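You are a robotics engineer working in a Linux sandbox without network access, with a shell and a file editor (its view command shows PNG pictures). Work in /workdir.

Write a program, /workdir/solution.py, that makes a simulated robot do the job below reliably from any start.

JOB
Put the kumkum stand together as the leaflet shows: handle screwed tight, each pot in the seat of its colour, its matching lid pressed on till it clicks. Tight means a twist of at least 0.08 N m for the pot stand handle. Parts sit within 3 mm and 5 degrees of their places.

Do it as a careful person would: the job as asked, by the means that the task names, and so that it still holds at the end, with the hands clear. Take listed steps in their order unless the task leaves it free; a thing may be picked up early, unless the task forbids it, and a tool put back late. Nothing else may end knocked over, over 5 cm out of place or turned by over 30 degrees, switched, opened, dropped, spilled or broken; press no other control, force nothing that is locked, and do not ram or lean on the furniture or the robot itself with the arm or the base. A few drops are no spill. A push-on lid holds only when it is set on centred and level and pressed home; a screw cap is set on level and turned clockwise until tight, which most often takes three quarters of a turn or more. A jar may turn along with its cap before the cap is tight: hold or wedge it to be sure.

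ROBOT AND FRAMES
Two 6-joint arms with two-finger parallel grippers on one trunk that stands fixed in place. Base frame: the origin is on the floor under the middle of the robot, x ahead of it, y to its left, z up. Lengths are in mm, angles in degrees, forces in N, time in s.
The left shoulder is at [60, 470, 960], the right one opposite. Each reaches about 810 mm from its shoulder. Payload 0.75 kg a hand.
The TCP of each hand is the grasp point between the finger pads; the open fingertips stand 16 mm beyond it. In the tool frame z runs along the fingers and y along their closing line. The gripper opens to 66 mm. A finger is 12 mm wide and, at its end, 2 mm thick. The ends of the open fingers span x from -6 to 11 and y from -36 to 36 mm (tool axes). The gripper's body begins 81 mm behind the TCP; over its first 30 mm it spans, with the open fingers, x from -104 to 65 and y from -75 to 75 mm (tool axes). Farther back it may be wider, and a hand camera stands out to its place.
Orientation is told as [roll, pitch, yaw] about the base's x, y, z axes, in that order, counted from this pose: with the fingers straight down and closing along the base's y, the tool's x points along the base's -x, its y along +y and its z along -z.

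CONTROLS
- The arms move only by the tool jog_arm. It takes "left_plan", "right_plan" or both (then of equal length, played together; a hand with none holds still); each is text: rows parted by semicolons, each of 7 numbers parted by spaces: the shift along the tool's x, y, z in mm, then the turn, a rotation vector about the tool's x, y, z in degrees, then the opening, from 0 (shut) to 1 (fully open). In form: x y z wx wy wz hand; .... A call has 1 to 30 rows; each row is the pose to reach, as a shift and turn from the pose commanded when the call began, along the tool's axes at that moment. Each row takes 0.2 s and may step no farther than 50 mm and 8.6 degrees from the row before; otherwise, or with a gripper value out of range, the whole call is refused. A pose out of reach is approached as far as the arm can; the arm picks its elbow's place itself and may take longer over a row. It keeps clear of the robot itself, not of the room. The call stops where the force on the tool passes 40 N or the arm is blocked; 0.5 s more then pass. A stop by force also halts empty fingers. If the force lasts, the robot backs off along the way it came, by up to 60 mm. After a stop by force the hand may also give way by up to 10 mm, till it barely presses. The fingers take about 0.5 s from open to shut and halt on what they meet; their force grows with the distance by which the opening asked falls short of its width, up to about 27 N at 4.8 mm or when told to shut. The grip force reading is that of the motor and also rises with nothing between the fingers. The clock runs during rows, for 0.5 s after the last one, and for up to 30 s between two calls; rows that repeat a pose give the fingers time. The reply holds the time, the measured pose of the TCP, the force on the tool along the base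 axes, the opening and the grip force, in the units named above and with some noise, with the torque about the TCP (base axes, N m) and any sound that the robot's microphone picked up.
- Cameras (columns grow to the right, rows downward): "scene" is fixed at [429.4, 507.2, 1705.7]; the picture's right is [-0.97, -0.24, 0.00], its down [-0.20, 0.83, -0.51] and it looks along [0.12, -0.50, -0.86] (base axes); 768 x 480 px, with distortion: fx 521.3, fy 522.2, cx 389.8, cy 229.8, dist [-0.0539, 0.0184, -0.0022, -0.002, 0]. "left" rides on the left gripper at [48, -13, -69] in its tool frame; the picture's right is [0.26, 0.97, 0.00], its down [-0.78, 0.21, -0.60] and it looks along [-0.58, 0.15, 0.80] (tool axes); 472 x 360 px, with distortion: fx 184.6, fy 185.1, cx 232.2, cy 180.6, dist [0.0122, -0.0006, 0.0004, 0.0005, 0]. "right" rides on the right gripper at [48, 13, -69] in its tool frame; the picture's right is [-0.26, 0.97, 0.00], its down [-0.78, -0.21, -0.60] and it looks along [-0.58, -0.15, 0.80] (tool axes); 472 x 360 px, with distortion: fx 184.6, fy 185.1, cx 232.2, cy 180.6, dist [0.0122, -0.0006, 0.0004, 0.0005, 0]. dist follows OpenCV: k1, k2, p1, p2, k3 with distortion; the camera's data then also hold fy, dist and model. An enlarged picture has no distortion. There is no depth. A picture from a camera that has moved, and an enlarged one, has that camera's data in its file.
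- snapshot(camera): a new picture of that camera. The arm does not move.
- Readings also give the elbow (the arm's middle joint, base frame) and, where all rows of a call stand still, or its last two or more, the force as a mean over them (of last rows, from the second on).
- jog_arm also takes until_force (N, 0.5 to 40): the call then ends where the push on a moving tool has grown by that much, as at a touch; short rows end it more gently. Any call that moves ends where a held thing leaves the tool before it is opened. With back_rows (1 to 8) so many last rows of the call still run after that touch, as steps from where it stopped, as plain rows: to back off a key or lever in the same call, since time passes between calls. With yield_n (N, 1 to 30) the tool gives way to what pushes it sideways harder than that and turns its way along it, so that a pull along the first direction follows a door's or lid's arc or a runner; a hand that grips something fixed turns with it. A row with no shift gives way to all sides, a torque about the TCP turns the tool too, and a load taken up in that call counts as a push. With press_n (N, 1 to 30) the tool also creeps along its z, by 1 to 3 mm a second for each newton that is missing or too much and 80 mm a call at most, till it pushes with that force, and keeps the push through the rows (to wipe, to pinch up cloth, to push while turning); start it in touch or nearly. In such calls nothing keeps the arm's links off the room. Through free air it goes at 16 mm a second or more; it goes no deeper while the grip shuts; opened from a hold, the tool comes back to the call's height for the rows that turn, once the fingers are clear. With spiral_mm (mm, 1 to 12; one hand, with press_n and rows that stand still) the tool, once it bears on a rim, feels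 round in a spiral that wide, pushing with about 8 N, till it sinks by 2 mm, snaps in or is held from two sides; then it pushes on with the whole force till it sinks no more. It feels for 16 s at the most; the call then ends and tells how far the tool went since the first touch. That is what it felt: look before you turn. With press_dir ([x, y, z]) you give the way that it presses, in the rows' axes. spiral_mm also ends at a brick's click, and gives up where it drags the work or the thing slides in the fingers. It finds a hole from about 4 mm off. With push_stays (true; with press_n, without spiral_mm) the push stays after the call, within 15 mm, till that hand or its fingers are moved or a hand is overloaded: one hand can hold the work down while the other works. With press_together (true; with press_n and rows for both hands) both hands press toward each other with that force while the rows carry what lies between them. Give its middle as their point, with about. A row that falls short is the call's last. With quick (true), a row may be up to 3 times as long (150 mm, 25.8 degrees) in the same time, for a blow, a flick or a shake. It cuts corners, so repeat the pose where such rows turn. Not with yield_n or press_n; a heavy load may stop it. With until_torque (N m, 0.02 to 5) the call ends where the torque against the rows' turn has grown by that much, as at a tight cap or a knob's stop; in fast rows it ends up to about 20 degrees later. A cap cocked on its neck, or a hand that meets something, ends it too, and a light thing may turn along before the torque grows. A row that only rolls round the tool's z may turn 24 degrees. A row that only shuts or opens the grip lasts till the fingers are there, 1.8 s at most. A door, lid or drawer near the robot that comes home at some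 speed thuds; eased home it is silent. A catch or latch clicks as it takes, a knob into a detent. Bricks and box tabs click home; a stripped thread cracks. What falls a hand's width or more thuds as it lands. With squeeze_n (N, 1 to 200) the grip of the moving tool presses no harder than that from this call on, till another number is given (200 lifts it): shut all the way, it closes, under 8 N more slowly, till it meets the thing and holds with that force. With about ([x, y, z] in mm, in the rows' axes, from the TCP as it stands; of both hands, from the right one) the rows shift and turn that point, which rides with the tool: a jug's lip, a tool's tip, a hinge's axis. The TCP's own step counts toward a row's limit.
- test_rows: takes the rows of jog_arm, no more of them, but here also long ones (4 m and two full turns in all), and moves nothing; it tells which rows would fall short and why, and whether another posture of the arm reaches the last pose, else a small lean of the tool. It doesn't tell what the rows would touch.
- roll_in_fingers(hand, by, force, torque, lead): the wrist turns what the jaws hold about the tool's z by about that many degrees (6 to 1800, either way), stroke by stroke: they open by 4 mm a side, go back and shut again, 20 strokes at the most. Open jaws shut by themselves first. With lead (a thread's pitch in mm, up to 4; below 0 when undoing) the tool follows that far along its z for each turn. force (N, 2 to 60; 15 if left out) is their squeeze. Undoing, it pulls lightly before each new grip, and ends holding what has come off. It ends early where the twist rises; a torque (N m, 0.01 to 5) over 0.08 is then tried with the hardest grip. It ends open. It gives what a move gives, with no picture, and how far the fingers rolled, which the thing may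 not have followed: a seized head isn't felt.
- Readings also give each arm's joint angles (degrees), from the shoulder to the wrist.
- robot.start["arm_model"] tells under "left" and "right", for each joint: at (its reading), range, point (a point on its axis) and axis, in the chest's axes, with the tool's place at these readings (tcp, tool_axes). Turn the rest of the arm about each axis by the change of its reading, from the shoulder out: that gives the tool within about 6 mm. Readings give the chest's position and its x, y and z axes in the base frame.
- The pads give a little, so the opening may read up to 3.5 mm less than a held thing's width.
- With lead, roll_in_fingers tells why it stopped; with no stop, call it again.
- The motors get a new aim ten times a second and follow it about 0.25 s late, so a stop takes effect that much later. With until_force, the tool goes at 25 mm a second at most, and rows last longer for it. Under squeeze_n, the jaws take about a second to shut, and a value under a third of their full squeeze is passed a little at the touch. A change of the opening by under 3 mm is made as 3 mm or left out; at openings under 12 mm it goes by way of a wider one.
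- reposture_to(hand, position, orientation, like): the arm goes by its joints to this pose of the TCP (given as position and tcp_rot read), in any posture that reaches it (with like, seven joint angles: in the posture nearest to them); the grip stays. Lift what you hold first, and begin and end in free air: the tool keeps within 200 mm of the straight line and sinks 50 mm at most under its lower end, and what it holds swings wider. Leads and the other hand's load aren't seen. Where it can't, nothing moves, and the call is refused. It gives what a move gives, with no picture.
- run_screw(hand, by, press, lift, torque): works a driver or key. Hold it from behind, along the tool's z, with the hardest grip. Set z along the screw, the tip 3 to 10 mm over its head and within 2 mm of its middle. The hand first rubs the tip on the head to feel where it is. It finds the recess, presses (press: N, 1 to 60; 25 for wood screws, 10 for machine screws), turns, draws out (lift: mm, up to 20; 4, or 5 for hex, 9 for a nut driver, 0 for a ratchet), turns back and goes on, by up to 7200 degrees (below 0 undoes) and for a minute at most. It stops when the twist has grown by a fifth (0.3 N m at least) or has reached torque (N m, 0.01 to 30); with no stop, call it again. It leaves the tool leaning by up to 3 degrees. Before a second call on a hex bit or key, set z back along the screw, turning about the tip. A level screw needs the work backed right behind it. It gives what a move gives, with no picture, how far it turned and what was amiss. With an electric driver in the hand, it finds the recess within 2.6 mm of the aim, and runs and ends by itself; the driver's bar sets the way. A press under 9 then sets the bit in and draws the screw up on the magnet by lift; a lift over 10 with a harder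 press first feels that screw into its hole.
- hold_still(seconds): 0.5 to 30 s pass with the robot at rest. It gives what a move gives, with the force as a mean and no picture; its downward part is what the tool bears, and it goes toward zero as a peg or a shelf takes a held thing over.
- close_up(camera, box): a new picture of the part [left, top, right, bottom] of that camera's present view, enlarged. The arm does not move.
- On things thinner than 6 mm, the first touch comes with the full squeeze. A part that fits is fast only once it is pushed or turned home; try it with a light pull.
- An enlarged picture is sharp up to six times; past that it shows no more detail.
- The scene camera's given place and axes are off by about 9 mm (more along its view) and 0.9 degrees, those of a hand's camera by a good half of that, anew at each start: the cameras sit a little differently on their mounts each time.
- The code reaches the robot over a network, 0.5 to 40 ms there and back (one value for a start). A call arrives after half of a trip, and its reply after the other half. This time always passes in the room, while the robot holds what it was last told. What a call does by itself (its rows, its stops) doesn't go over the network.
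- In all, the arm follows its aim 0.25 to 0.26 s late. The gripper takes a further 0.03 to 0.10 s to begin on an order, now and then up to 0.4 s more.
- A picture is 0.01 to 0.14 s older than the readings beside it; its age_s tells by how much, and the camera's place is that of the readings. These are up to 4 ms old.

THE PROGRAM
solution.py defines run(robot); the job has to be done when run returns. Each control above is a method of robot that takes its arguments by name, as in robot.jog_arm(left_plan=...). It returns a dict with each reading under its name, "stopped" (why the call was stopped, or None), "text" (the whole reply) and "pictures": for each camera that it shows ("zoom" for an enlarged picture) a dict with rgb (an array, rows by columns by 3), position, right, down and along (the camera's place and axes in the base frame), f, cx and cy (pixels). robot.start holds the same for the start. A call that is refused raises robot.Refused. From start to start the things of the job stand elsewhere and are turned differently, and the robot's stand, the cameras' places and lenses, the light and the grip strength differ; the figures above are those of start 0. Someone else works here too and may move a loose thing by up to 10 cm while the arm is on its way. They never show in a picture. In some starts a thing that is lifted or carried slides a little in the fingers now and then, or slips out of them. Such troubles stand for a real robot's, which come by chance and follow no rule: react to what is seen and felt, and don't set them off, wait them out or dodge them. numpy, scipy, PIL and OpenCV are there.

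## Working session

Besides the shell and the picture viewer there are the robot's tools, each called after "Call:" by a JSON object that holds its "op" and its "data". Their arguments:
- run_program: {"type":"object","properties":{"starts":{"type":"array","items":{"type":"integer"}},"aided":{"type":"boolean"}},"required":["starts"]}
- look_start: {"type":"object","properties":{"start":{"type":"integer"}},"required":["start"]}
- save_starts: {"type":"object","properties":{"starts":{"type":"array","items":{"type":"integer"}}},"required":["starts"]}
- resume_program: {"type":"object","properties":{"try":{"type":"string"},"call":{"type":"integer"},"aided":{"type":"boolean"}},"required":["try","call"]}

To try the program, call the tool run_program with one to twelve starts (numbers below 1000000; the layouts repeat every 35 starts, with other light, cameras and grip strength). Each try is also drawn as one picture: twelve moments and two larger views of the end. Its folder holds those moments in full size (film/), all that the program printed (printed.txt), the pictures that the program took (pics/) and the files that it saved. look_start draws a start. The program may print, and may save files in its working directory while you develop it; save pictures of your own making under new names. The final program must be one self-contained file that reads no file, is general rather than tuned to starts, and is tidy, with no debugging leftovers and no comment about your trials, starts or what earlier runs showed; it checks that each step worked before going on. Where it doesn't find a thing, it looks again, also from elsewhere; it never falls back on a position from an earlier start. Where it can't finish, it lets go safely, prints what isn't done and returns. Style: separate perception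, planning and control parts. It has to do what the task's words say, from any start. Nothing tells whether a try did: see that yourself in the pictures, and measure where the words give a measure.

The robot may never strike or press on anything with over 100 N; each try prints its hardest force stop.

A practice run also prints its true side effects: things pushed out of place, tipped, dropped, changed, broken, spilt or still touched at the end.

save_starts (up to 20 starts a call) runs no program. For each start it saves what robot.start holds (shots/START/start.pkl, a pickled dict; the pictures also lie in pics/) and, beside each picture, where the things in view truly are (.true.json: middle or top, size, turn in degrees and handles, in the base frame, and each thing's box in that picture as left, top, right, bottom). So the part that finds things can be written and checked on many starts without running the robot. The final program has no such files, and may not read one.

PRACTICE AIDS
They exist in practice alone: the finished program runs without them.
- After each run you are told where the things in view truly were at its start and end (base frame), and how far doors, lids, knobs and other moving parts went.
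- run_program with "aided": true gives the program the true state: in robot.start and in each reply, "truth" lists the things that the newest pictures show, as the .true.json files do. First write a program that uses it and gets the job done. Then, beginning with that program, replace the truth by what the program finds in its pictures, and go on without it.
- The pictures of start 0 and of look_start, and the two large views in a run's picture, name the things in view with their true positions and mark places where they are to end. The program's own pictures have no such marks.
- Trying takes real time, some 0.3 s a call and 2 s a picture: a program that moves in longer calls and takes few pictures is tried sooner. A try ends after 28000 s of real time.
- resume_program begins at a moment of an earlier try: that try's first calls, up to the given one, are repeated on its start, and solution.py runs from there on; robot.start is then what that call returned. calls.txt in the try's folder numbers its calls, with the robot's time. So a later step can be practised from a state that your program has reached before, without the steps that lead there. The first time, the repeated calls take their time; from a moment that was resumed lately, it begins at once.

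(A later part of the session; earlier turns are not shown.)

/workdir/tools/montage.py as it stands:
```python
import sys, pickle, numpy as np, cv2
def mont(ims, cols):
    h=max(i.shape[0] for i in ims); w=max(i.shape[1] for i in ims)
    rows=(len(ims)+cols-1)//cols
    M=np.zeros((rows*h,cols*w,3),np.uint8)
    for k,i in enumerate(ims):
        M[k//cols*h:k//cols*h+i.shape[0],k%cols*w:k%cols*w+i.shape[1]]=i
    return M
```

View /workdir/view/m6.png

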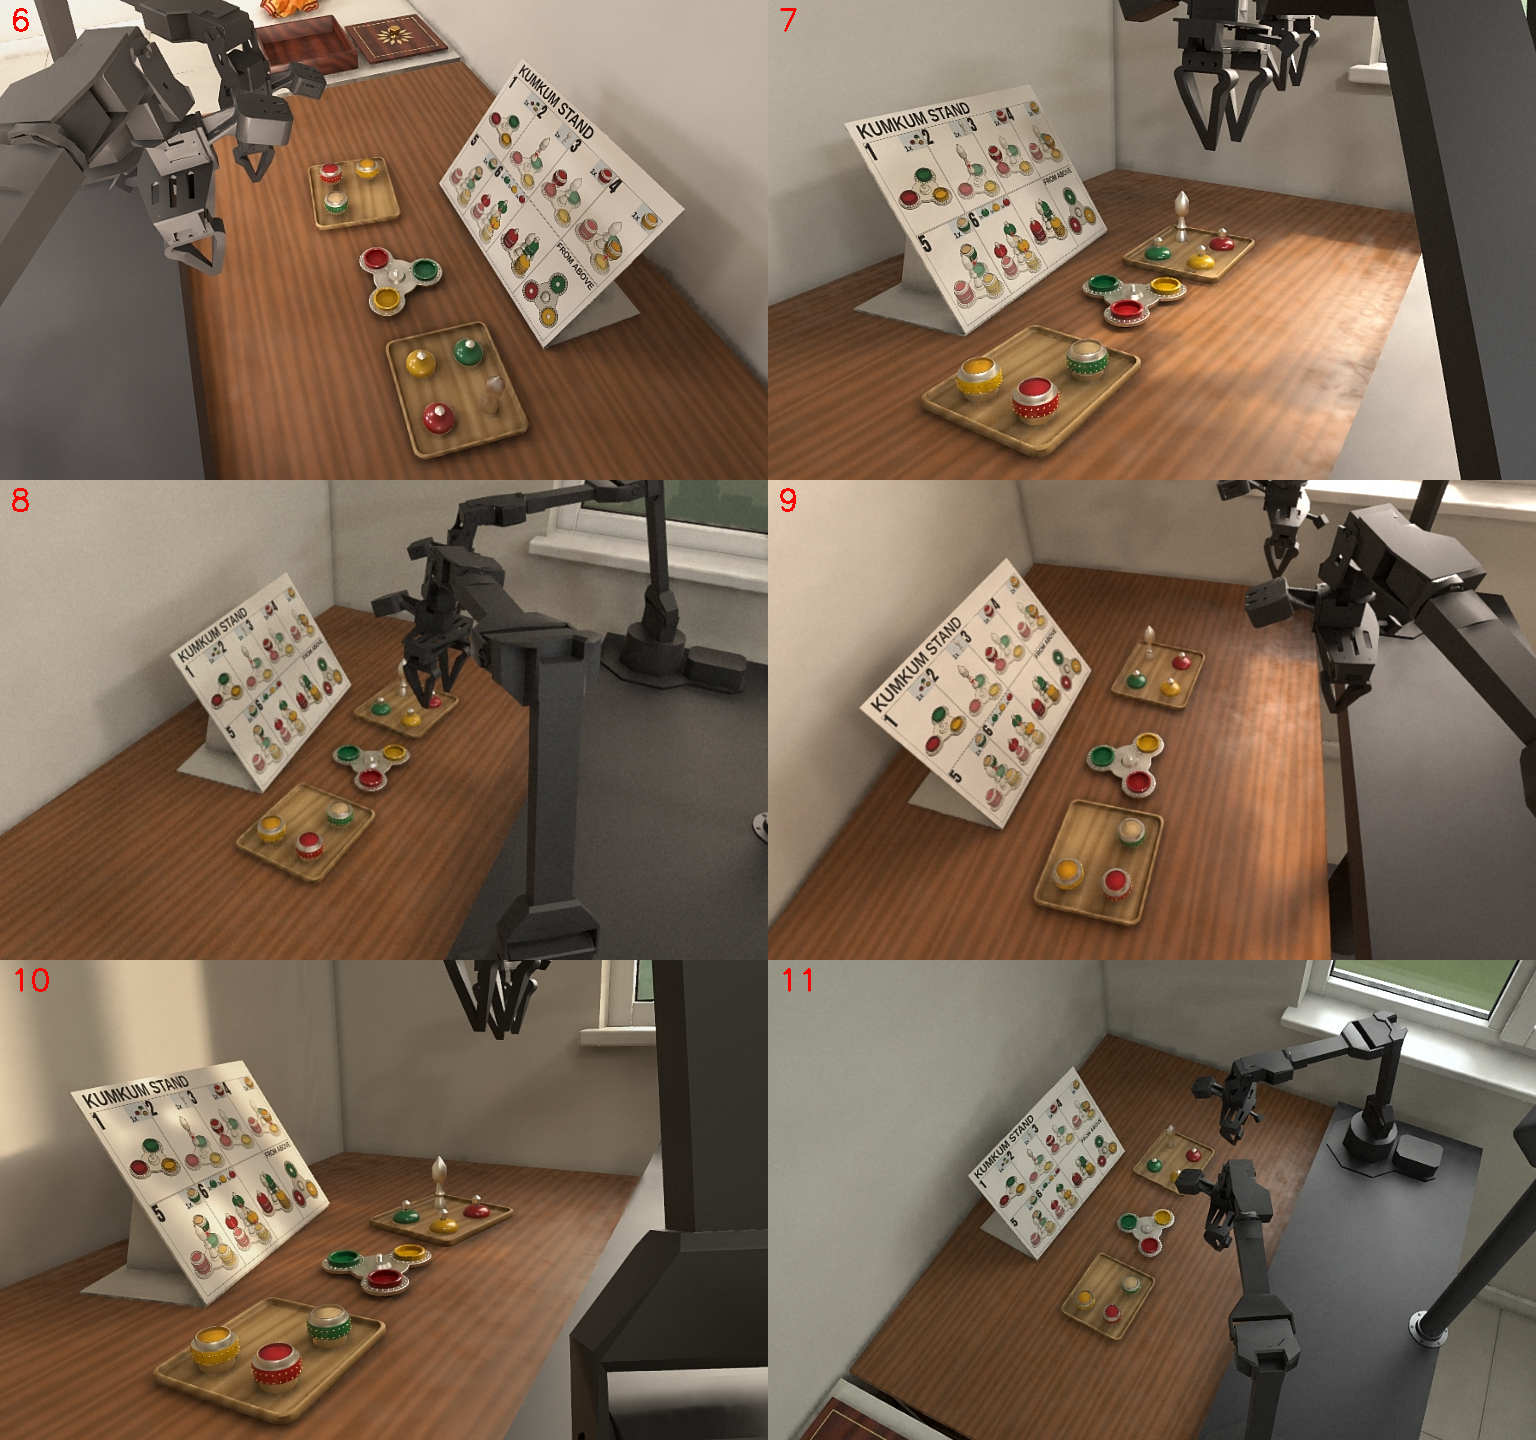

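```bash
cd /workdir; cat > solution.py <<'E'
import numpy as np, cv2
def run(robot):
    boxes={'leaf':[70,70,350,345],'leaf1':[80,100,230,240],'leaf2':[190,70,340,200],'leaf3':[120,190,270,340],'leaf4':[230,160,350,280],'stand':[305,250,430,335],'lids':[350,180,495,290],'pots':[170,325,360,440], 'handle':[380,180,450,250]}
    for n,b in boxes.items():
        r=robot.close_up(camera='scene',box=b)
        p=r['pictures']['zoom']
        print(n,{k:(v if k!='rgb' else v.shape) for k,v in p.items()}, r['clock'] if 'clock' in r else r['text'])
    print(r.keys()); print(r['text'])
    print(robot.start.get('truth'))
    print([x for x in dir(robot)])
E
```

```text
(no output)
```

Call:
{"op": "run_program", "data": {"starts": [7], "aided": true}}

```text
start 7: the program ran to its end; ended at 0 s after 9 calls; force stops 0; side effects: none; picture: runs/003_start7/film.png
truly, at the start (base frame, mm): three-seat pot stand middle [551.0, -84.0, 754.0], turned -96.0 degrees; red powder pot middle [482.0, 195.0, 762.0], turned -90.0 degrees; yellow powder pot middle [560.0, 195.0, 762.0], turned -90.0 degrees; green powder pot middle [482.0, 105.0, 762.0], turned -90.0 degrees; pot stand handle middle [584.0, -326.0, 791.0], turned -88.0 degrees; red pot lid middle [506.0, -328.0, 763.0], turned -88.0 degrees; yellow pot lid middle [504.0, -239.0, 763.0], turned -88.0 degrees; green pot lid middle [582.0, -236.0, 763.0], turned -88.0 degrees; powder pot tray middle [520.0, 150.0, 746.0], turned -90.0 degrees; pot lid tray middle [543.0, -282.0, 748.0], turned -88.0 degrees
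truly, at the end (base frame, mm): three-seat pot stand middle [551.0, -84.0, 754.0], turned -96.0 degrees; red powder pot middle [482.0, 195.0, 762.0], turned -90.0 degrees; yellow powder pot middle [560.0, 195.0, 762.0], turned -90.0 degrees; green powder pot middle [482.0, 105.0, 762.0], turned -90.0 degrees; pot stand handle middle [584.0, -326.0, 791.0], turned -88.0 degrees; red pot lid middle [506.0, -328.0, 763.0], turned -88.0 degrees; yellow pot lid middle [504.0, -239.0, 763.0], turned -88.0 degrees; green pot lid middle [582.0, -236.0, 763.0], turned -88.0 degrees; powder pot tray middle [520.0, 150.0, 746.0], turned -90.0 degrees; pot lid tray middle [543.0, -282.0, 748.0], turned -88.0 degrees
'cy': -374.9, 'age_s': 0.024, 'rgb': (480, 768, 3)} 3.99 times; it has an f, cx and cy of its own
handle {'position': array([ 122.6,  583.4, 1135.5]), 'right': array([-0.878 , -0.4786,  0.    ]), 'down': array([-0.1604,  0.2942, -0.9422]), 'along': array([ 0.451 , -0.8273, -0.3351]), 'f': 4214.8, 'cx': 210.6, 'cy': 341.2, 'age_s': 0.034, 'rgb': (480, 768, 3)} 6.86 times; it has an f, cx and cy of its own
dict_keys(['stopped', 'text', '6.86 times; it has an f, cx and cy of its own', 'truth', 'pictures'])
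6.86 times; it has an f, cx and cy of its own
[{'name': 'three-seat pot stand', 'centre': [551.0, -84.0, 754.0], 'size': [154.0, 142.0, 28.0], 'yaw': -96.0, 'tilt': 0, 'foot_top_z': [740.0, 768.0]}, {'name': 'red powder pot', 'centre': [482.0, 195.0, 762.0], 'size': [47.0, 47.0, 35.0], 'yaw': -90.0, 'tilt': 0, 'foot_top_z': [745.0, 780.0]}, {'name': 'yellow powder pot', 'centre': [560.0, 195.0, 762.0], 'size': [47.0, 47.0, 35.0], 'yaw': -90.0, 'tilt': 0, 'foot_top_z': [745.0, 780.0]}, {'name': 'green powder pot', 'centre': [482.0, 105.0, 762.0], 'size': [47.0, 47.0, 35.0], 'yaw': -90.0, 'tilt': 0, 'foot_top_z': [745.0, 780.0]}, {'name': 'pot stand handle', 'centre': [584.0, -326.0, 791.0], 'size': [25.0, 25.0, 92.0], 'yaw': -88.0, 'tilt': 0, 'foot_top_z': [745.0, 837.0]}, {'name': 'red pot lid', 'centre': [506.0, -328.0, 763.0], 'size': [46.0, 46.0, 36.0], 'yaw': -88.0, 'tilt': 0, 'foot_top_z': [745.0, 781.0]}, {'name': 'yellow pot lid', 'centre': [504.0, -239.0, 763.0], 'size': [46.0, 46.0, 36.0], 'yaw': -88.0, 'tilt': 0, 'foot_top_z': [745.0, 781.0]}, {'name': 'green pot lid', 'centre': [582.0, -236.0, 763.0], 'size': [46.0, 46.0, 36.0], 'yaw': -88.0, 'tilt': 0, 'foot_top_z': [745.0, 781.0]}, {'name': 'powder pot tray', 'centre': [520.0, 150.0, 746.0], 'size': [190.0, 170.0, 13.0], 'yaw': -90.0, 'tilt': 0, 'foot_top_z': [740.0, 753.0]}, {'name': 'pot lid tray', 'centre': [543.0, -282.0, 748.0], 'size': [190.0, 170.0, 16.0], 'yaw': -88.0, 'tilt': 0, 'foot_top_z': [740.0, 756.0]}]
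['Refused', '__class__', '__copy__', '__deepcopy__', '__delattr__', '__dict__', '__dir__', '__doc__', '__eq__', '__firstlineno__', '__format__', '__ge__', '__getattr__', '__getattribute__', '__getstate__', '__gt__', '__hash__', '__init__', '__init_subclass__', '__le__', '__lt__', '__module__', '__ne__', '__new__', '__reduce__', '__reduce_ex__', '__repr__', '__setattr__', '__sizeof__', '__static_attributes__', '__str__', '__subclasshook__', '__weakref__', '_answer', '_n', 'start']
```

```bash
cd /workdir; ls runs/003_start7 runs/003_start7/*; cat runs/003_start7/calls.txt; python3 -c "
import sys,glob; sys.path.insert(0,'tools')
from montage import *
f=sorted(glob.glob('runs/003_start7/pics/*zoom*.png'))
print(f)
cv2.imwrite('view/a.png',mont([cv2.imread(x) for x in f[1:5]],2))
cv2.imwrite('view/b.png',mont([cv2.imread(x) for x in f[5:9]],2))
"
```

```text
runs/003_start7/calls.txt
runs/003_start7/film.png
runs/003_start7/printed.txt
runs/003_start7/solution.py

runs/003_start7:
calls.txt
film
film.png
pics
printed.txt
solution.py

runs/003_start7/film:
00_0s.png
01_0s.png
02_0s.png
03_0s.png
04_0s.png
05_0s.png
06_0s.png
07_0s.png
08_0s.png
09_0s.png
10_0s.png
11_0s.png

runs/003_start7/pics:
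000_left.json
000_left.png
000_right.json
000_right.png
000_scene.json
000_scene.png
001_zoom.json
001_zoom.png
002_zoom.json
002_zoom.png
003_zoom.json
003_zoom.png
004_zoom.json
004_zoom.png
005_zoom.json
005_zoom.png
006_zoom.json
006_zoom.png
007_zoom.json
007_zoom.png
008_zoom.json
008_zoom.png
009_zoom.json
009_zoom.png
1 0.0 s close_up
2 0.1 s close_up
3 0.1 s close_up
4 0.1 s close_up
5 0.1 s close_up
6 0.1 s close_up
7 0.1 s close_up
8 0.2 s close_up
9 0.2 s close_up
['runs/003_start7/pics/001_zoom.png', 'runs/003_start7/pics/002_zoom.png', 'runs/003_start7/pics/003_zoom.png', 'runs/003_start7/pics/004_zoom.png', 'runs/003_start7/pics/005_zoom.png', 'runs/003_start7/pics/006_zoom.png', 'runs/003_start7/pics/007_zoom.png', 'runs/003_start7/pics/008_zoom.png', 'runs/003_start7/pics/009_zoom.png']
```

View /workdir/view/a.png

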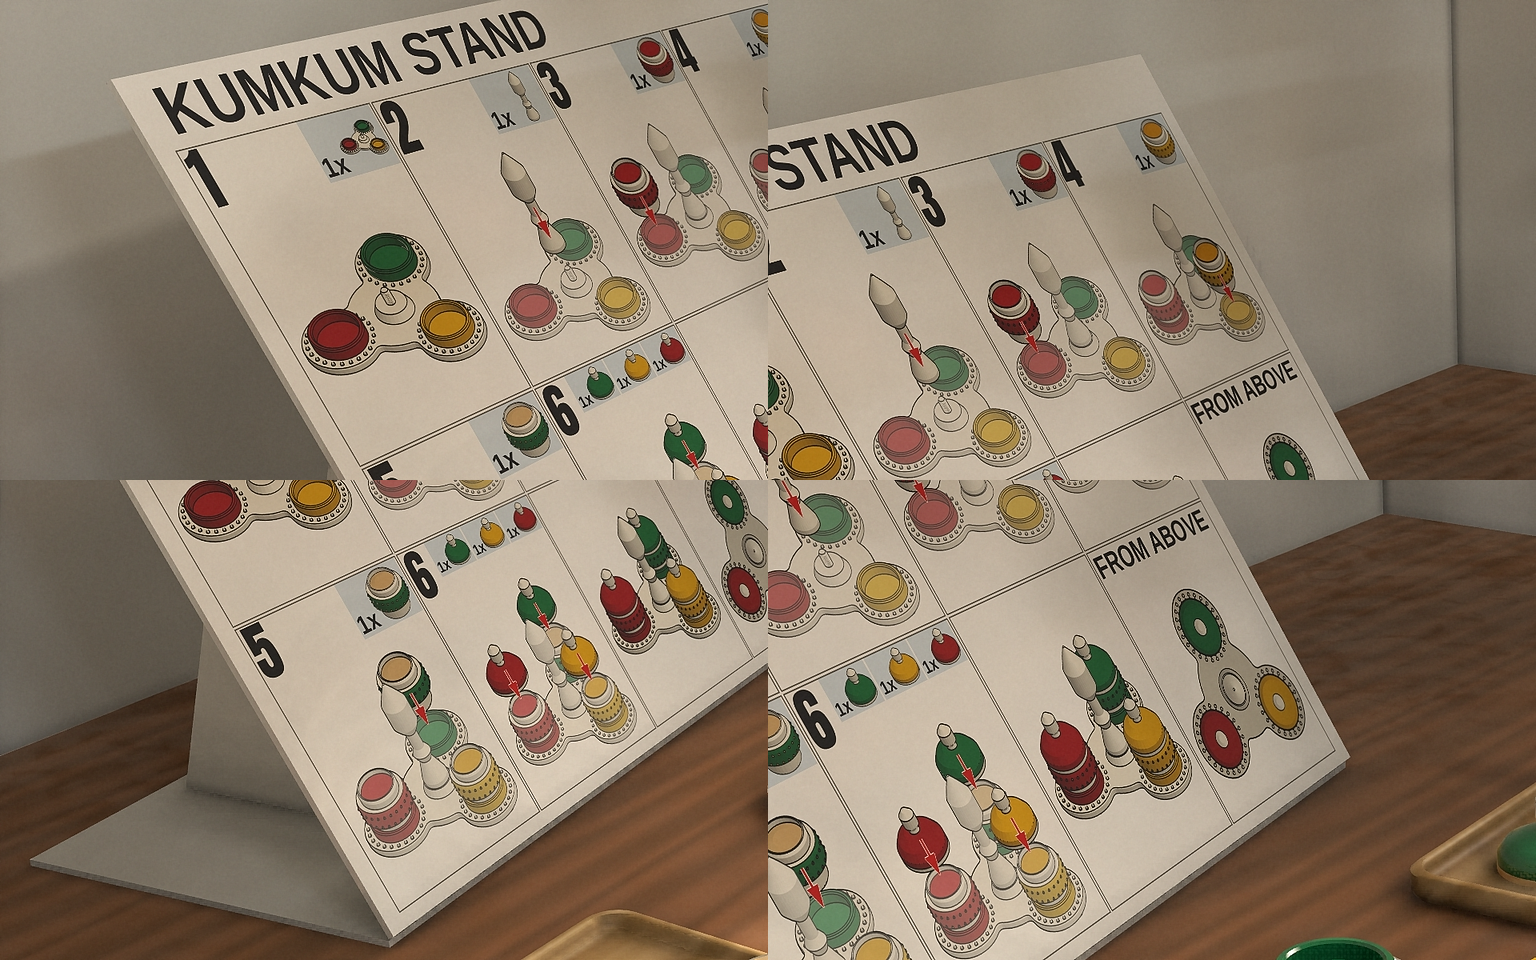

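View /workdir/view/b.png

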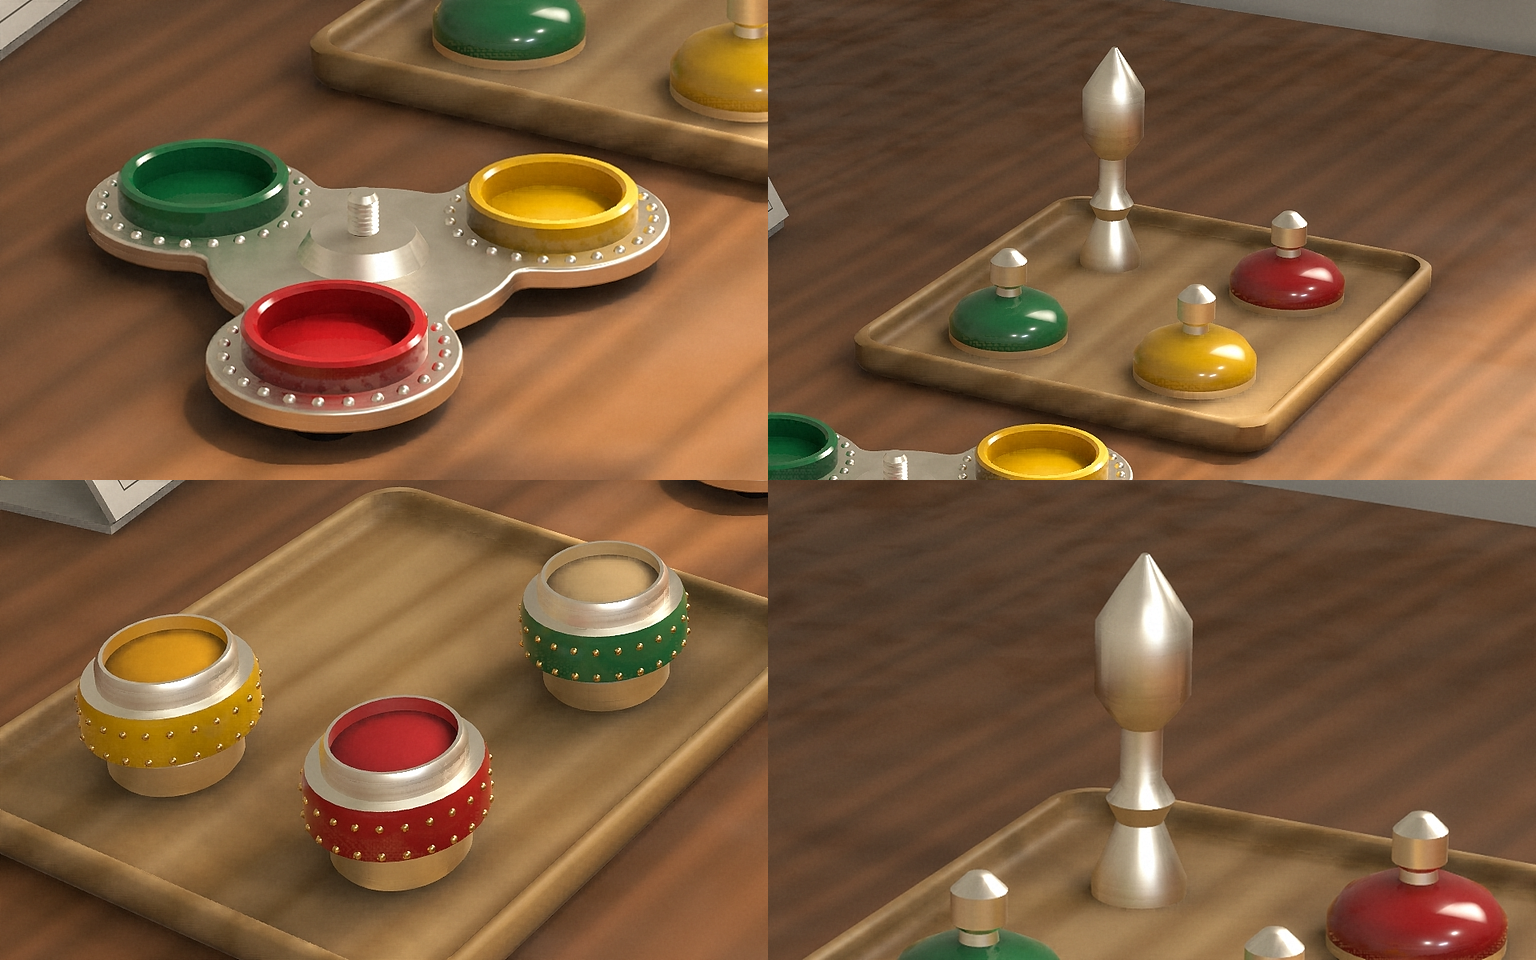

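```bash
cd /workdir; cat > solution.py <<'E'
import numpy as np, cv2, pickle, time
from scipy.spatial.transform import Rotation as Rot
R0=np.diag([-1.,1,-1])
def rot(rpy): return Rot.from_euler('xyz',rpy,degrees=True).as_matrix()@R0
class Arm:
    def __init__(s,robot,side):
        s.r=robot; s.side=side; s.upd(robot.start); s.cp=s.p.copy(); s.cR=R0.copy(); s.open=1
    def upd(s,d):
        s.d=d; s.p=np.array(d[s.side+'_position']); s.R=rot(d[s.side+'_tcp_rot'])
    def go(s,p,R,hold=0,**kw):
        dp=s.cR.T@(np.array(p)-s.cp); w=Rot.from_matrix(s.cR.T@R).as_rotvec(degrees=True)
        n=int(max(1,np.ceil(np.linalg.norm(dp)/30),np.ceil(np.linalg.norm(w)/8)))
        rows=[np.r_[dp*k/n,w*k/n,s.open] for k in list(range(1,n+1))+[n]*hold]
        t=time.time()
        d=s.r.jog_arm(**{s.side+'_plan':'; '.join(' '.join(f'{x:.3f}' for x in r) for r in rows)},**kw)
        s.cp=np.array(p,float); s.cR=R; s.upd(d)
        print(s.side,'cmd',s.cp.round(1),'err',(s.p-s.cp).round(1),Rot.from_matrix(s.R@R.T).as_rotvec(degrees=True).round(2),'F',d[s.side+'_ft_force'],d[s.side+'_torque'],d['stopped'],'t',d['clock'],list(d['pictures']),round(time.time()-t,1))
        return d
def run(robot):
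    T={t['name']:np.array(t['centre']) for t in robot.start['truth']}
    L=Arm(robot,'left'); R=Arm(robot,'right')
    d=L.go([350,300,1000],R0)
    print(d['text']); print(d.keys())
    st=T['three-seat pot stand']
    R.go([st[0]-30,st[1],930],R0)
    for c in ['right','scene']: 
        t=time.time(); d=robot.snapshot(camera=c); print(time.time()-t, d['text'])
    R.go([st[0],st[1],860],R0)
    robot.snapshot(camera='right')
    t=time.time(); d=robot.close_up(camera='right',box=[120,60,356,240]); print(time.time()-t,d['pictures']['zoom']['rgb'].shape,d['text'])
    robot.close_up(camera='right',box=[0,0,472,360])
    for dx in [1,2,3,4,5,4,3,2,1,0,-1,-2,-3]:
        R.go([st[0]+dx,st[1],860],R0)
    for dx in [1,2,3,4,5,4,3,2,1,0,-1,-2,-3]:
        R.go([st[0],st[1]+dx,860],R0)
    for dx in [1,2,3,4,5,4,3,2,1,0,-1,-2,-3]:
        R.go([st[0],st[1],860+dx],R0)
    d=robot.hold_still(seconds=2); print(d['text'])
E
```

```text
(no output)
```

Call:
{"op": "run_program", "data": {"starts": [7], "aided": true}}

```text
start 7: the program ran to its end; ended at 37 s after 48 calls; force stops 0; side effects: none; picture: runs/004_start7/film.png
truly, at the start (base frame, mm): three-seat pot stand middle [551.0, -84.0, 754.0], turned -96.0 degrees; red powder pot middle [482.0, 195.0, 762.0], turned -90.0 degrees; yellow powder pot middle [560.0, 195.0, 762.0], turned -90.0 degrees; green powder pot middle [482.0, 105.0, 762.0], turned -90.0 degrees; pot stand handle middle [584.0, -326.0, 791.0], turned -88.0 degrees; red pot lid middle [506.0, -328.0, 763.0], turned -88.0 degrees; yellow pot lid middle [504.0, -239.0, 763.0], turned -88.0 degrees; green pot lid middle [582.0, -236.0, 763.0], turned -88.0 degrees; powder pot tray middle [520.0, 150.0, 746.0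], turned -90.0 degrees; pot lid tray middle [543.0, -282.0, 748.0], turned -88.0 degrees
truly, at the end (base frame, mm): three-seat pot stand middle [551.0, -84.0, 754.0], turned -96.0 degrees; red powder pot middle [482.0, 195.0, 762.0], turned -90.0 degrees; yellow powder pot middle [560.0, 195.0, 762.0], turned -90.0 degrees; green powder pot middle [482.0, 105.0, 762.0], turned -90.0 degrees; pot stand handle middle [584.0, -326.0, 791.0], turned -88.0 degrees; red pot lid middle [506.0, -328.0, 763.0], turned -88.0 degrees; yellow pot lid middle [504.0, -239.0, 763.0], turned -88.0 degrees; green pot lid middle [582.0, -236.0, 763.0], turned -88.0 degrees; pot lid tray middle [543.0, -282.0, 748.0], turned -88.0 degrees; kumkum stand leaflet middle [795.0, -84.0, 873.0], turned -82.0 degrees; powder pot tray middle [520.0, 150.0, 746.0], turned -90.0 degrees
13.4] [-1.4   1.6   0.12] F [10.9, 9.3, -0.8] [-0.12, 0.08, 0.01] None t 25.4 [] 0.3
right cmd [551. -84. 861.] err [-31.  -21.3  29.2] [-0.5  0.4  0.1] F [-7.6, -6.0, -0.8] [0.07, -0.12, 0.0] None t 26.1 [] 0.5
right cmd [551. -84. 862.] err [-31.8 -21.7  20.5] [-0.9   1.    0.11] F [6.8, 5.3, 1.2] [-0.09, 0.09, 0.01] None t 26.9 [] 0.3
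right cmd [551. -84. 863.] err [-31.5 -21.8  25.5] [-0.7  0.7  0.1] F [-7.2, -4.6, -1.5] [0.08, -0.11, 0.03] None t 27.6 [] 0.3
right cmd [551. -84. 864.] err [-30.7 -21.2  29.3] [-0.5  0.5  0.1] F [-6.1, -4.3, -0.5] [0.07, -0.09, 0.0] None t 28.3 [] 0.3
right cmd [551. -84. 865.] err [-31.  -21.2  26.7] [-0.6  0.6  0.1] F [3.4, 2.6, 1.2] [-0.08, 0.11, 0.0] None t 29.0 [] 0.3
right cmd [551. -84. 864.] err [-31.5 -21.8  20. ] [-1.    1.1   0.11] F [6.7, 4.9, 0.6] [-0.1, 0.11, -0.01] None t 29.7 [] 0.3
right cmd [551. -84. 863.] err [-31.  -21.2  25.4] [-0.7  0.7  0.1] F [-5.4, -4.6, -1.4] [0.05, -0.13, -0.03] None t 30.4 [] 0.3
right cmd [551. -84. 862.] err [-32.7 -22.6  13.3] [-1.4   1.6   0.12] F [9.4, 7.1, -0.5] [-0.09, 0.1, 0.01] None t 31.1 [] 0.5
right cmd [551. -84. 861.] err [-32.2 -22.4  17.9] [-1.2   1.4   0.11] F [3.6, 3.8, -1.2] [-0.07, 0.11, 0.02] None t 31.9 [] 0.3
right cmd [551. -84. 860.] err [-31.4 -21.6  22.6] [-0.9   1.    0.11] F [-5.4, -3.3, -1.3] [0.08, -0.12, -0.01] None t 32.6 [] 0.3
right cmd [551. -84. 859.] err [-32.1 -22.3  13. ] [-1.4   1.6   0.12] F [11.9, 8.8, -1.0] [-0.09, 0.12, 0.01] None t 33.3 [] 0.3
right cmd [551. -84. 858.] err [-32.4 -22.5  14.6] [-1.4   1.6   0.12] F [-2.0, -1.7, -2.8] [0.08, -0.13, -0.01] None t 34.0 [] 0.3
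right cmd [551. -84. 857.] err [-31.9 -22.1  15.5] [-1.3   1.5   0.12] F [9.9, 7.6, -0.7] [-0.08, 0.05, -0.02] None t 34.7 [] 0.3
clock: 37.2
left_position: [349.2, 302.1, 1003.8]
left_tcp_rot: [0.1, 0.8, -0.3]
left_ft_force: [0.6, -0.9, 0.1]
left_mean force: [1.15, -0.55, -0.21]
left_torque: [0.02, -0.01, -0.04]
left_grip_width: 66.0
left_grasp_force: 0.1
left_joint angles: [29.9, -3.2, 0.0, 104.6, 0.3, 79.4, 29.5]
left_elbow: [97.2, 449.0, 1263.0]
right_position: [519.1, -106.1, 872.9]
right_tcp_rot: [-1.3, 1.4, 0.1]
right_ft_force: [8.2, 6.6, -0.6]
right_mean force: [8.91, 7.12, -0.52]
right_torque: [-0.1, 0.05, 0.02]
right_grip_width: 66.0
right_grasp_force: 0.0
right_joint angles: [38.4, 62.7, 0.0, 21.9, -0.1, 97.3, 38.3]
right_elbow: [290.0, -287.0, 1045.0]
chest position: [0.0, -0.1, 960.1]
chest axes: [[1.0, 0.0, 0.0], [0.0, 1.0, 0.0], [0.0, 0.0, 1.0]]
```

```bash
cd /workdir; cat runs/004_start7/printed.txt; ls runs/004_start7/pics
```

```text
left cmd [ 350.  300. 1000.] err [0.5 1.5 2.7] [ 0.4  1.  -0.3] F [4.8, -3.0, 0.5] [0.1, 0.08, 0.0] None t 2.4 [] 1.4
clock: 2.4
left_position: [350.5, 301.5, 1002.7]
left_tcp_rot: [0.4, 1.0, -0.3]
left_ft_force: [4.8, -3.0, 0.5]
left_torque: [0.1, 0.08, 0.0]
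left_grip_width: 66.0
left_grasp_force: 0.1
left_joint angles: [30.0, -2.7, 0.0, 104.2, 0.2, 79.6, 29.6]
left_elbow: [99.0, 447.0, 1262.0]
right_position: [380.3, -227.1, 1052.6]
right_tcp_rot: [-0.6, 0.6, 0.2]
right_ft_force: [-1.7, -1.7, -1.0]
right_torque: [0.13, -0.05, 0.01]
right_grip_width: 66.0
right_grasp_force: 0.1
right_joint angles: [37.2, 8.9, 0.0, 80.2, -0.1, 91.8, 37.0]
right_elbow: [144.1, -406.0, 1247.1]
left joints allow a turn about the tool's z of: [200.0, -140.0]
chest position: [0.0, -0.1, 960.1]
chest axes: [[1.0, 0.0, 0.0], [0.0, 1.0, 0.0], [0.0, 0.0, 1.0]]
dict_keys(['stopped', 'text', 'clock', 'left_position', 'left_tcp_rot', 'left_ft_force', 'left_torque', 'left_grip_width', 'left_grasp_force', 'left_joint angles', 'left_elbow', 'right_position', 'right_tcp_rot', 'right_ft_force', 'right_torque', 'right_grip_width', 'right_grasp_force', 'right_joint angles', 'right_elbow', "left joints allow a turn about the tool's z of", 'chest position', 'chest axes', 'truth', 'pictures'])
right cmd [521. -84. 930.] err [-18.9 -20.5   9.3] [-1.    1.    0.21] F [-0.4, -0.8, 1.2] [-0.05, 0.11, 0.03] None t 4.6 [] 1.5
0.5300817489624023 taken
0.8500092029571533 taken
right cmd [551. -84. 860.] err [-30.4 -18.5  32.5] [-0.4  0.3  0.1] F [-0.2, -0.2, 2.1] [-0.09, 0.11, -0.01] None t 5.7 [] 0.8
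0.43201446533203125 (357, 472, 3) 2.00 times; it has an f, cx and cy of its own
right cmd [552. -84. 860.] err [-31.4 -18.5  32. ] [-0.4  0.4  0.2] F [-1.3, -0.2, 1.2] [-0.07, 0.16, 0.01] None t 6.5 [] 0.5
right cmd [553. -84. 860.] err [-31.4 -19.4  28.3] [-0.6  0.5  0.2] F [0.0, 0.4, 0.6] [-0.03, 0.12, 0.03] None t 7.2 [] 0.5
right cmd [554. -84. 860.] err [-32.3 -19.6  28.1] [-0.6  0.6  0.2] F [-0.3, -0.7, 0.8] [-0.07, 0.17, -0.02] None t 7.9 [] 0.5
right cmd [555. -84. 860.] err [-33.3 -19.7  27.9] [-0.6  0.6  0.2] F [-0.5, 0.5, 0.8] [-0.04, 0.12, 0.0] None t 8.6 [] 0.5
right cmd [556. -84. 860.] err [-34.3 -19.8  27.6] [-0.6  0.6  0.2] F [0.3, -0.3, 1.1] [-0.04, 0.12, 0.0] None t 9.7 [] 0.7
right cmd [555. -84. 860.] err [-32.7 -19.5  27.5] [-0.5  0.5  0.1] F [-0.4, 0.0, 0.6] [-0.14, 0.06, 0.0] None t 10.4 [] 0.8
right cmd [554. -84. 860.] err [-31.7 -19.6  27.4] [-0.5  0.5  0.1] F [1.0, -0.2, 0.3] [-0.15, 0.06, -0.02] None t 11.1 [] 0.5
right cmd [553. -84. 860.] err [-31.5 -20.3  27.3] [-0.7  0.7  0.1] F [-0.6, -1.5, 0.4] [0.12, -0.05, 0.02] None t 11.8 [] 0.5
right cmd [552. -84. 860.] err [-31.3 -20.8  23.6] [-0.9   0.9   0.11] F [4.8, 4.0, -1.8] [-0.03, 0.15, -0.03] None t 12.5 [] 0.5
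right cmd [551. -84. 860.] err [-33.3 -23.6  14.4] [-1.7   2.    0.13] F [4.0, 3.2, -1.7] [-0.05, 0.18, 0.02] None t 13.3 [] 0.6
right cmd [550. -84. 860.] err [-31.8 -23.1  14.5] [-1.5   1.7   0.12] F [9.5, 7.6, -1.1] [-0.04, 0.11, -0.01] None t 14.1 [] 0.5
right cmd [549. -84. 860.] err [-30.9 -23.1  14.4] [-1.5   1.7   0.12] F [10.7, 8.1, 0.0] [-0.03, 0.13, 0.04] None t 14.8 [] 0.5
right cmd [548. -84. 860.] err [-31.2 -23.1  14.5] [-1.5   1.7   0.12] F [10.2, 9.3, 0.0] [-0.06, 0.15, 0.04] None t 15.5 [] 0.7
right cmd [551. -83. 860.] err [-31.4 -22.1  28.1] [-0.8   0.9   0.11] F [-5.1, -4.9, -0.4] [0.1, -0.06, -0.01] None t 16.2 [] 0.5
right cmd [551. -82. 860.] err [-30.2 -21.7  30.1] [-0.6  0.5  0.1] F [-4.3, -3.3, -0.2] [0.15, -0.07, 0.03] None t 16.9 [] 0.5
right cmd [551. -81. 860.] err [-31.8 -24.1  23.9] [-1.2   1.4   0.11] F [-1.2, -1.0, 0.2] [-0.04, 0.09, 0.04] None t 17.6 [] 0.5
right cmd [551. -80. 860.] err [-30.5 -23.7  18. ] [-1.2   1.2   0.11] F [0.3, 0.1, -2.5] [-0.04, 0.17, 0.04] None t 18.4 [] 0.5
right cmd [551. -79. 860.] err [-31.3 -25.1  16.2] [-1.3   1.5   0.02] F [1.1, 0.4, -2.1] [-0.13, 0.13, 0.01] None t 19.1 [] 0.5
right cmd [551. -80. 860.] err [-31.3 -24.   16.3] [-1.3   1.5   0.02] F [0.5, 0.5, -2.7] [-0.13, 0.11, 0.04] None t 19.8 [] 0.5
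right cmd [551. -81. 860.] err [-32.8 -24.1  13.4] [-1.6   1.8   0.03] F [5.8, 4.1, -1.5] [-0.1, 0.1, -0.02] None t 20.9 [] 1.0
right cmd [551. -82. 860.] err [-31.3 -22.1  21.6] [-1.    1.1   0.11] F [-2.1, -2.6, -1.3] [0.07, -0.1, 0.0] None t 21.6 [] 0.5
right cmd [551. -83. 860.] err [-32.1 -21.7  13.5] [-1.4   1.6   0.12] F [8.0, 6.6, -0.1] [-0.07, 0.09, -0.01] None t 22.4 [] 0.5
right cmd [551. -84. 860.] err [-32.6 -21.1  13.5] [-1.4   1.6   0.12] F [9.4, 7.4, -1.3] [-0.12, 0.1, 0.0] None t 23.1 [] 0.3
right cmd [551. -85. 860.] err [-33.6 -20.8  13.1] [-1.4   1.6   0.12] F [2.5, 2.3, -2.4] [0.06, -0.1, -0.02] None t 24.0 [] 0.4
right cmd [551. -86. 860.] err [-33.6 -21.3  13.5] [-1.4   1.5   0.12] F [11.2, 9.8, -1.0] [-0.08, 0.11, -0.01] None t 24.7 [] 0.3
right cmd [551. -87. 860.] err [-34.2 -20.8  13.4] [-1.4   1.6   0.12] F [10.9, 9.3, -0.8] [-0.12, 0.08, 0.01] None t 25.4 [] 0.3
right cmd [551. -84. 861.] err [-31.  -21.3  29.2] [-0.5  0.4  0.1] F [-7.6, -6.0, -0.8] [0.07, -0.12, 0.0] None t 26.1 [] 0.5
right cmd [551. -84. 862.] err [-31.8 -21.7  20.5] [-0.9   1.    0.11] F [6.8, 5.3, 1.2] [-0.09, 0.09, 0.01] None t 26.9 [] 0.3
right cmd [551. -84. 863.] err [-31.5 -21.8  25.5] [-0.7  0.7  0.1] F [-7.2, -4.6, -1.5] [0.08, -0.11, 0.03] None t 27.6 [] 0.3
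right cmd [551. -84. 864.] err [-30.7 -21.2  29.3] [-0.5  0.5  0.1] F [-6.1, -4.3, -0.5] [0.07, -0.09, 0.0] None t 28.3 [] 0.3
right cmd [551. -84. 865.] err [-31.  -21.2  26.7] [-0.6  0.6  0.1] F [3.4, 2.6, 1.2] [-0.08, 0.11, 0.0] None t 29.0 [] 0.3
right cmd [551. -84. 864.] err [-31.5 -21.8  20. ] [-1.    1.1   0.11] F [6.7, 4.9, 0.6] [-0.1, 0.11, -0.01] None t 29.7 [] 0.3
right cmd [551. -84. 863.] err [-31.  -21.2  25.4] [-0.7  0.7  0.1] F [-5.4, -4.6, -1.4] [0.05, -0.13, -0.03] None t 30.4 [] 0.3
right cmd [551. -84. 862.] err [-32.7 -22.6  13.3] [-1.4   1.6   0.12] F [9.4, 7.1, -0.5] [-0.09, 0.1, 0.01] None t 31.1 [] 0.5
right cmd [551. -84. 861.] err [-32.2 -22.4  17.9] [-1.2   1.4   0.11] F [3.6, 3.8, -1.2] [-0.07, 0.11, 0.02] None t 31.9 [] 0.3
right cmd [551. -84. 860.] err [-31.4 -21.6  22.6] [-0.9   1.    0.11] F [-5.4, -3.3, -1.3] [0.08, -0.12, -0.01] None t 32.6 [] 0.3
right cmd [551. -84. 859.] err [-32.1 -22.3  13. ] [-1.4   1.6   0.12] F [11.9, 8.8, -1.0] [-0.09, 0.12, 0.01] None t 33.3 [] 0.3
right cmd [551. -84. 858.] err [-32.4 -22.5  14.6] [-1.4   1.6   0.12] F [-2.0, -1.7, -2.8] [0.08, -0.13, -0.01] None t 34.0 [] 0.3
right cmd [551. -84. 857.] err [-31.9 -22.1  15.5] [-1.3   1.5   0.12] F [9.9, 7.6, -0.7] [-0.08, 0.05, -0.02] None t 34.7 [] 0.3
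clock: 37.2
left_position: [349.2, 302.1, 1003.8]
left_tcp_rot: [0.1, 0.8, -0.3]
left_ft_force: [0.6, -0.9, 0.1]
left_mean force: [1.15, -0.55, -0.21]
left_torque: [0.02, -0.01, -0.04]
left_grip_width: 66.0
left_grasp_force: 0.1
left_joint angles: [29.9, -3.2, 0.0, 104.6, 0.3, 79.4, 29.5]
left_elbow: [97.2, 449.0, 1263.0]
right_position: [519.1, -106.1, 872.9]
right_tcp_rot: [-1.3, 1.4, 0.1]
right_ft_force: [8.2, 6.6, -0.6]
right_mean force: [8.91, 7.12, -0.52]
right_torque: [-0.1, 0.05, 0.02]
right_grip_width: 66.0
right_grasp_force: 0.0
right_joint angles: [38.4, 62.7, 0.0, 21.9, -0.1, 97.3, 38.3]
right_elbow: [290.0, -287.0, 1045.0]
chest position: [0.0, -0.1, 960.1]
chest axes: [[1.0, 0.0, 0.0], [0.0, 1.0, 0.0], [0.0, 0.0, 1.0]]
000_left.json
000_left.png
000_right.json
000_right.png
000_scene.json
000_scene.png
003_right.json
003_right.png
004_scene.json
004_scene.png
006_right.json
006_right.png
007_zoom.json
007_zoom.png
008_zoom.json
008_zoom.png
```

```bash
cd /workdir; cat > tools/geo.py <<'E'
import numpy as np, cv2, pickle, json
def K(p): return np.array([[p['f'],0,p['cx']],[0,p.get('fy',p['f']),p['cy']],[0,0,1.]])
def Rc(p): return np.array([p['right'],p['down'],p['along']],float).T
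def proj(p,X):
    c=(np.asarray(X,float).reshape(-1,3)-p['position'])@Rc(p)
    uv,_=cv2.projectPoints(c,np.zeros(3),np.zeros(3),K(p),np.array(p.get('dist',np.zeros(5)),float))
    return uv.reshape(-1,2)
def topview(p,z=740,x=(200,900),y=(-550,450),s=1.):
    xs=np.arange(x[1],x[0],-s); ys=np.arange(y[1],y[0],-s)
    X,Y=np.meshgrid(xs,ys,indexing='ij')
    uv=proj(p,np.c_[X.ravel(),Y.ravel(),np.full(X.size,z)]).reshape(*X.shape,2).astype(np.float32)
    return cv2.remap(p['rgb'],uv[...,0],uv[...,1],cv2.INTER_LINEAR)
def load(f):
    p=json.load(open(f.replace('.png','.json')))
    p={k:(np.array(v) if isinstance(v,list) else v) for k,v in p.items()}
    p['rgb']=cv2.imread(f)[:,:,::-1].copy(); return p
def truth(s):
    T={}
    for c in ['scene','left','right']:
        for t in json.load(open(f'/workdir/shots/{s}/pics/000_{c}.true.json'))['things']: T[t['name']]=t
    return T
E
python3 -c "
import sys,glob; sys.path.insert(0,'tools')
from montage import *; from geo import *
ims=[]
for s in [0,9,11,15,18,19,25,26,34]:
    d=pickle.load(open(f'shots/{s}/start.pkl','rb'))
    im=topview(d['pictures']['scene'],s=2.)[:,:,::-1].copy()
    for x in range(300,900,100): cv2.line(im,(0,(900-x)//2),(500,(900-x)//2),(255,255,255),1); cv2.putText(im,str(x),(0,(900-x)//2),0,.4,(0,255,255))
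    for y,c in [(470,(255,0,0)),(-470,(0,255,0))]: cv2.circle(im,((450-y)//2,(900-60)//2),570//2,c,1)
    cv2.putText(im,str(s),(40,30),0,1,(0,0,255),2); ims.append(im)
cv2.imwrite('view/a.png',mont(ims,3))
r='runs/004_start7/pics/'
cv2.imwrite('view/b.png',mont([cv2.imread(r+x) for x in ['003_right.png','006_right.png','007_zoom.png','008_zoom.png']],2))
"
```

```text
(no output)
```

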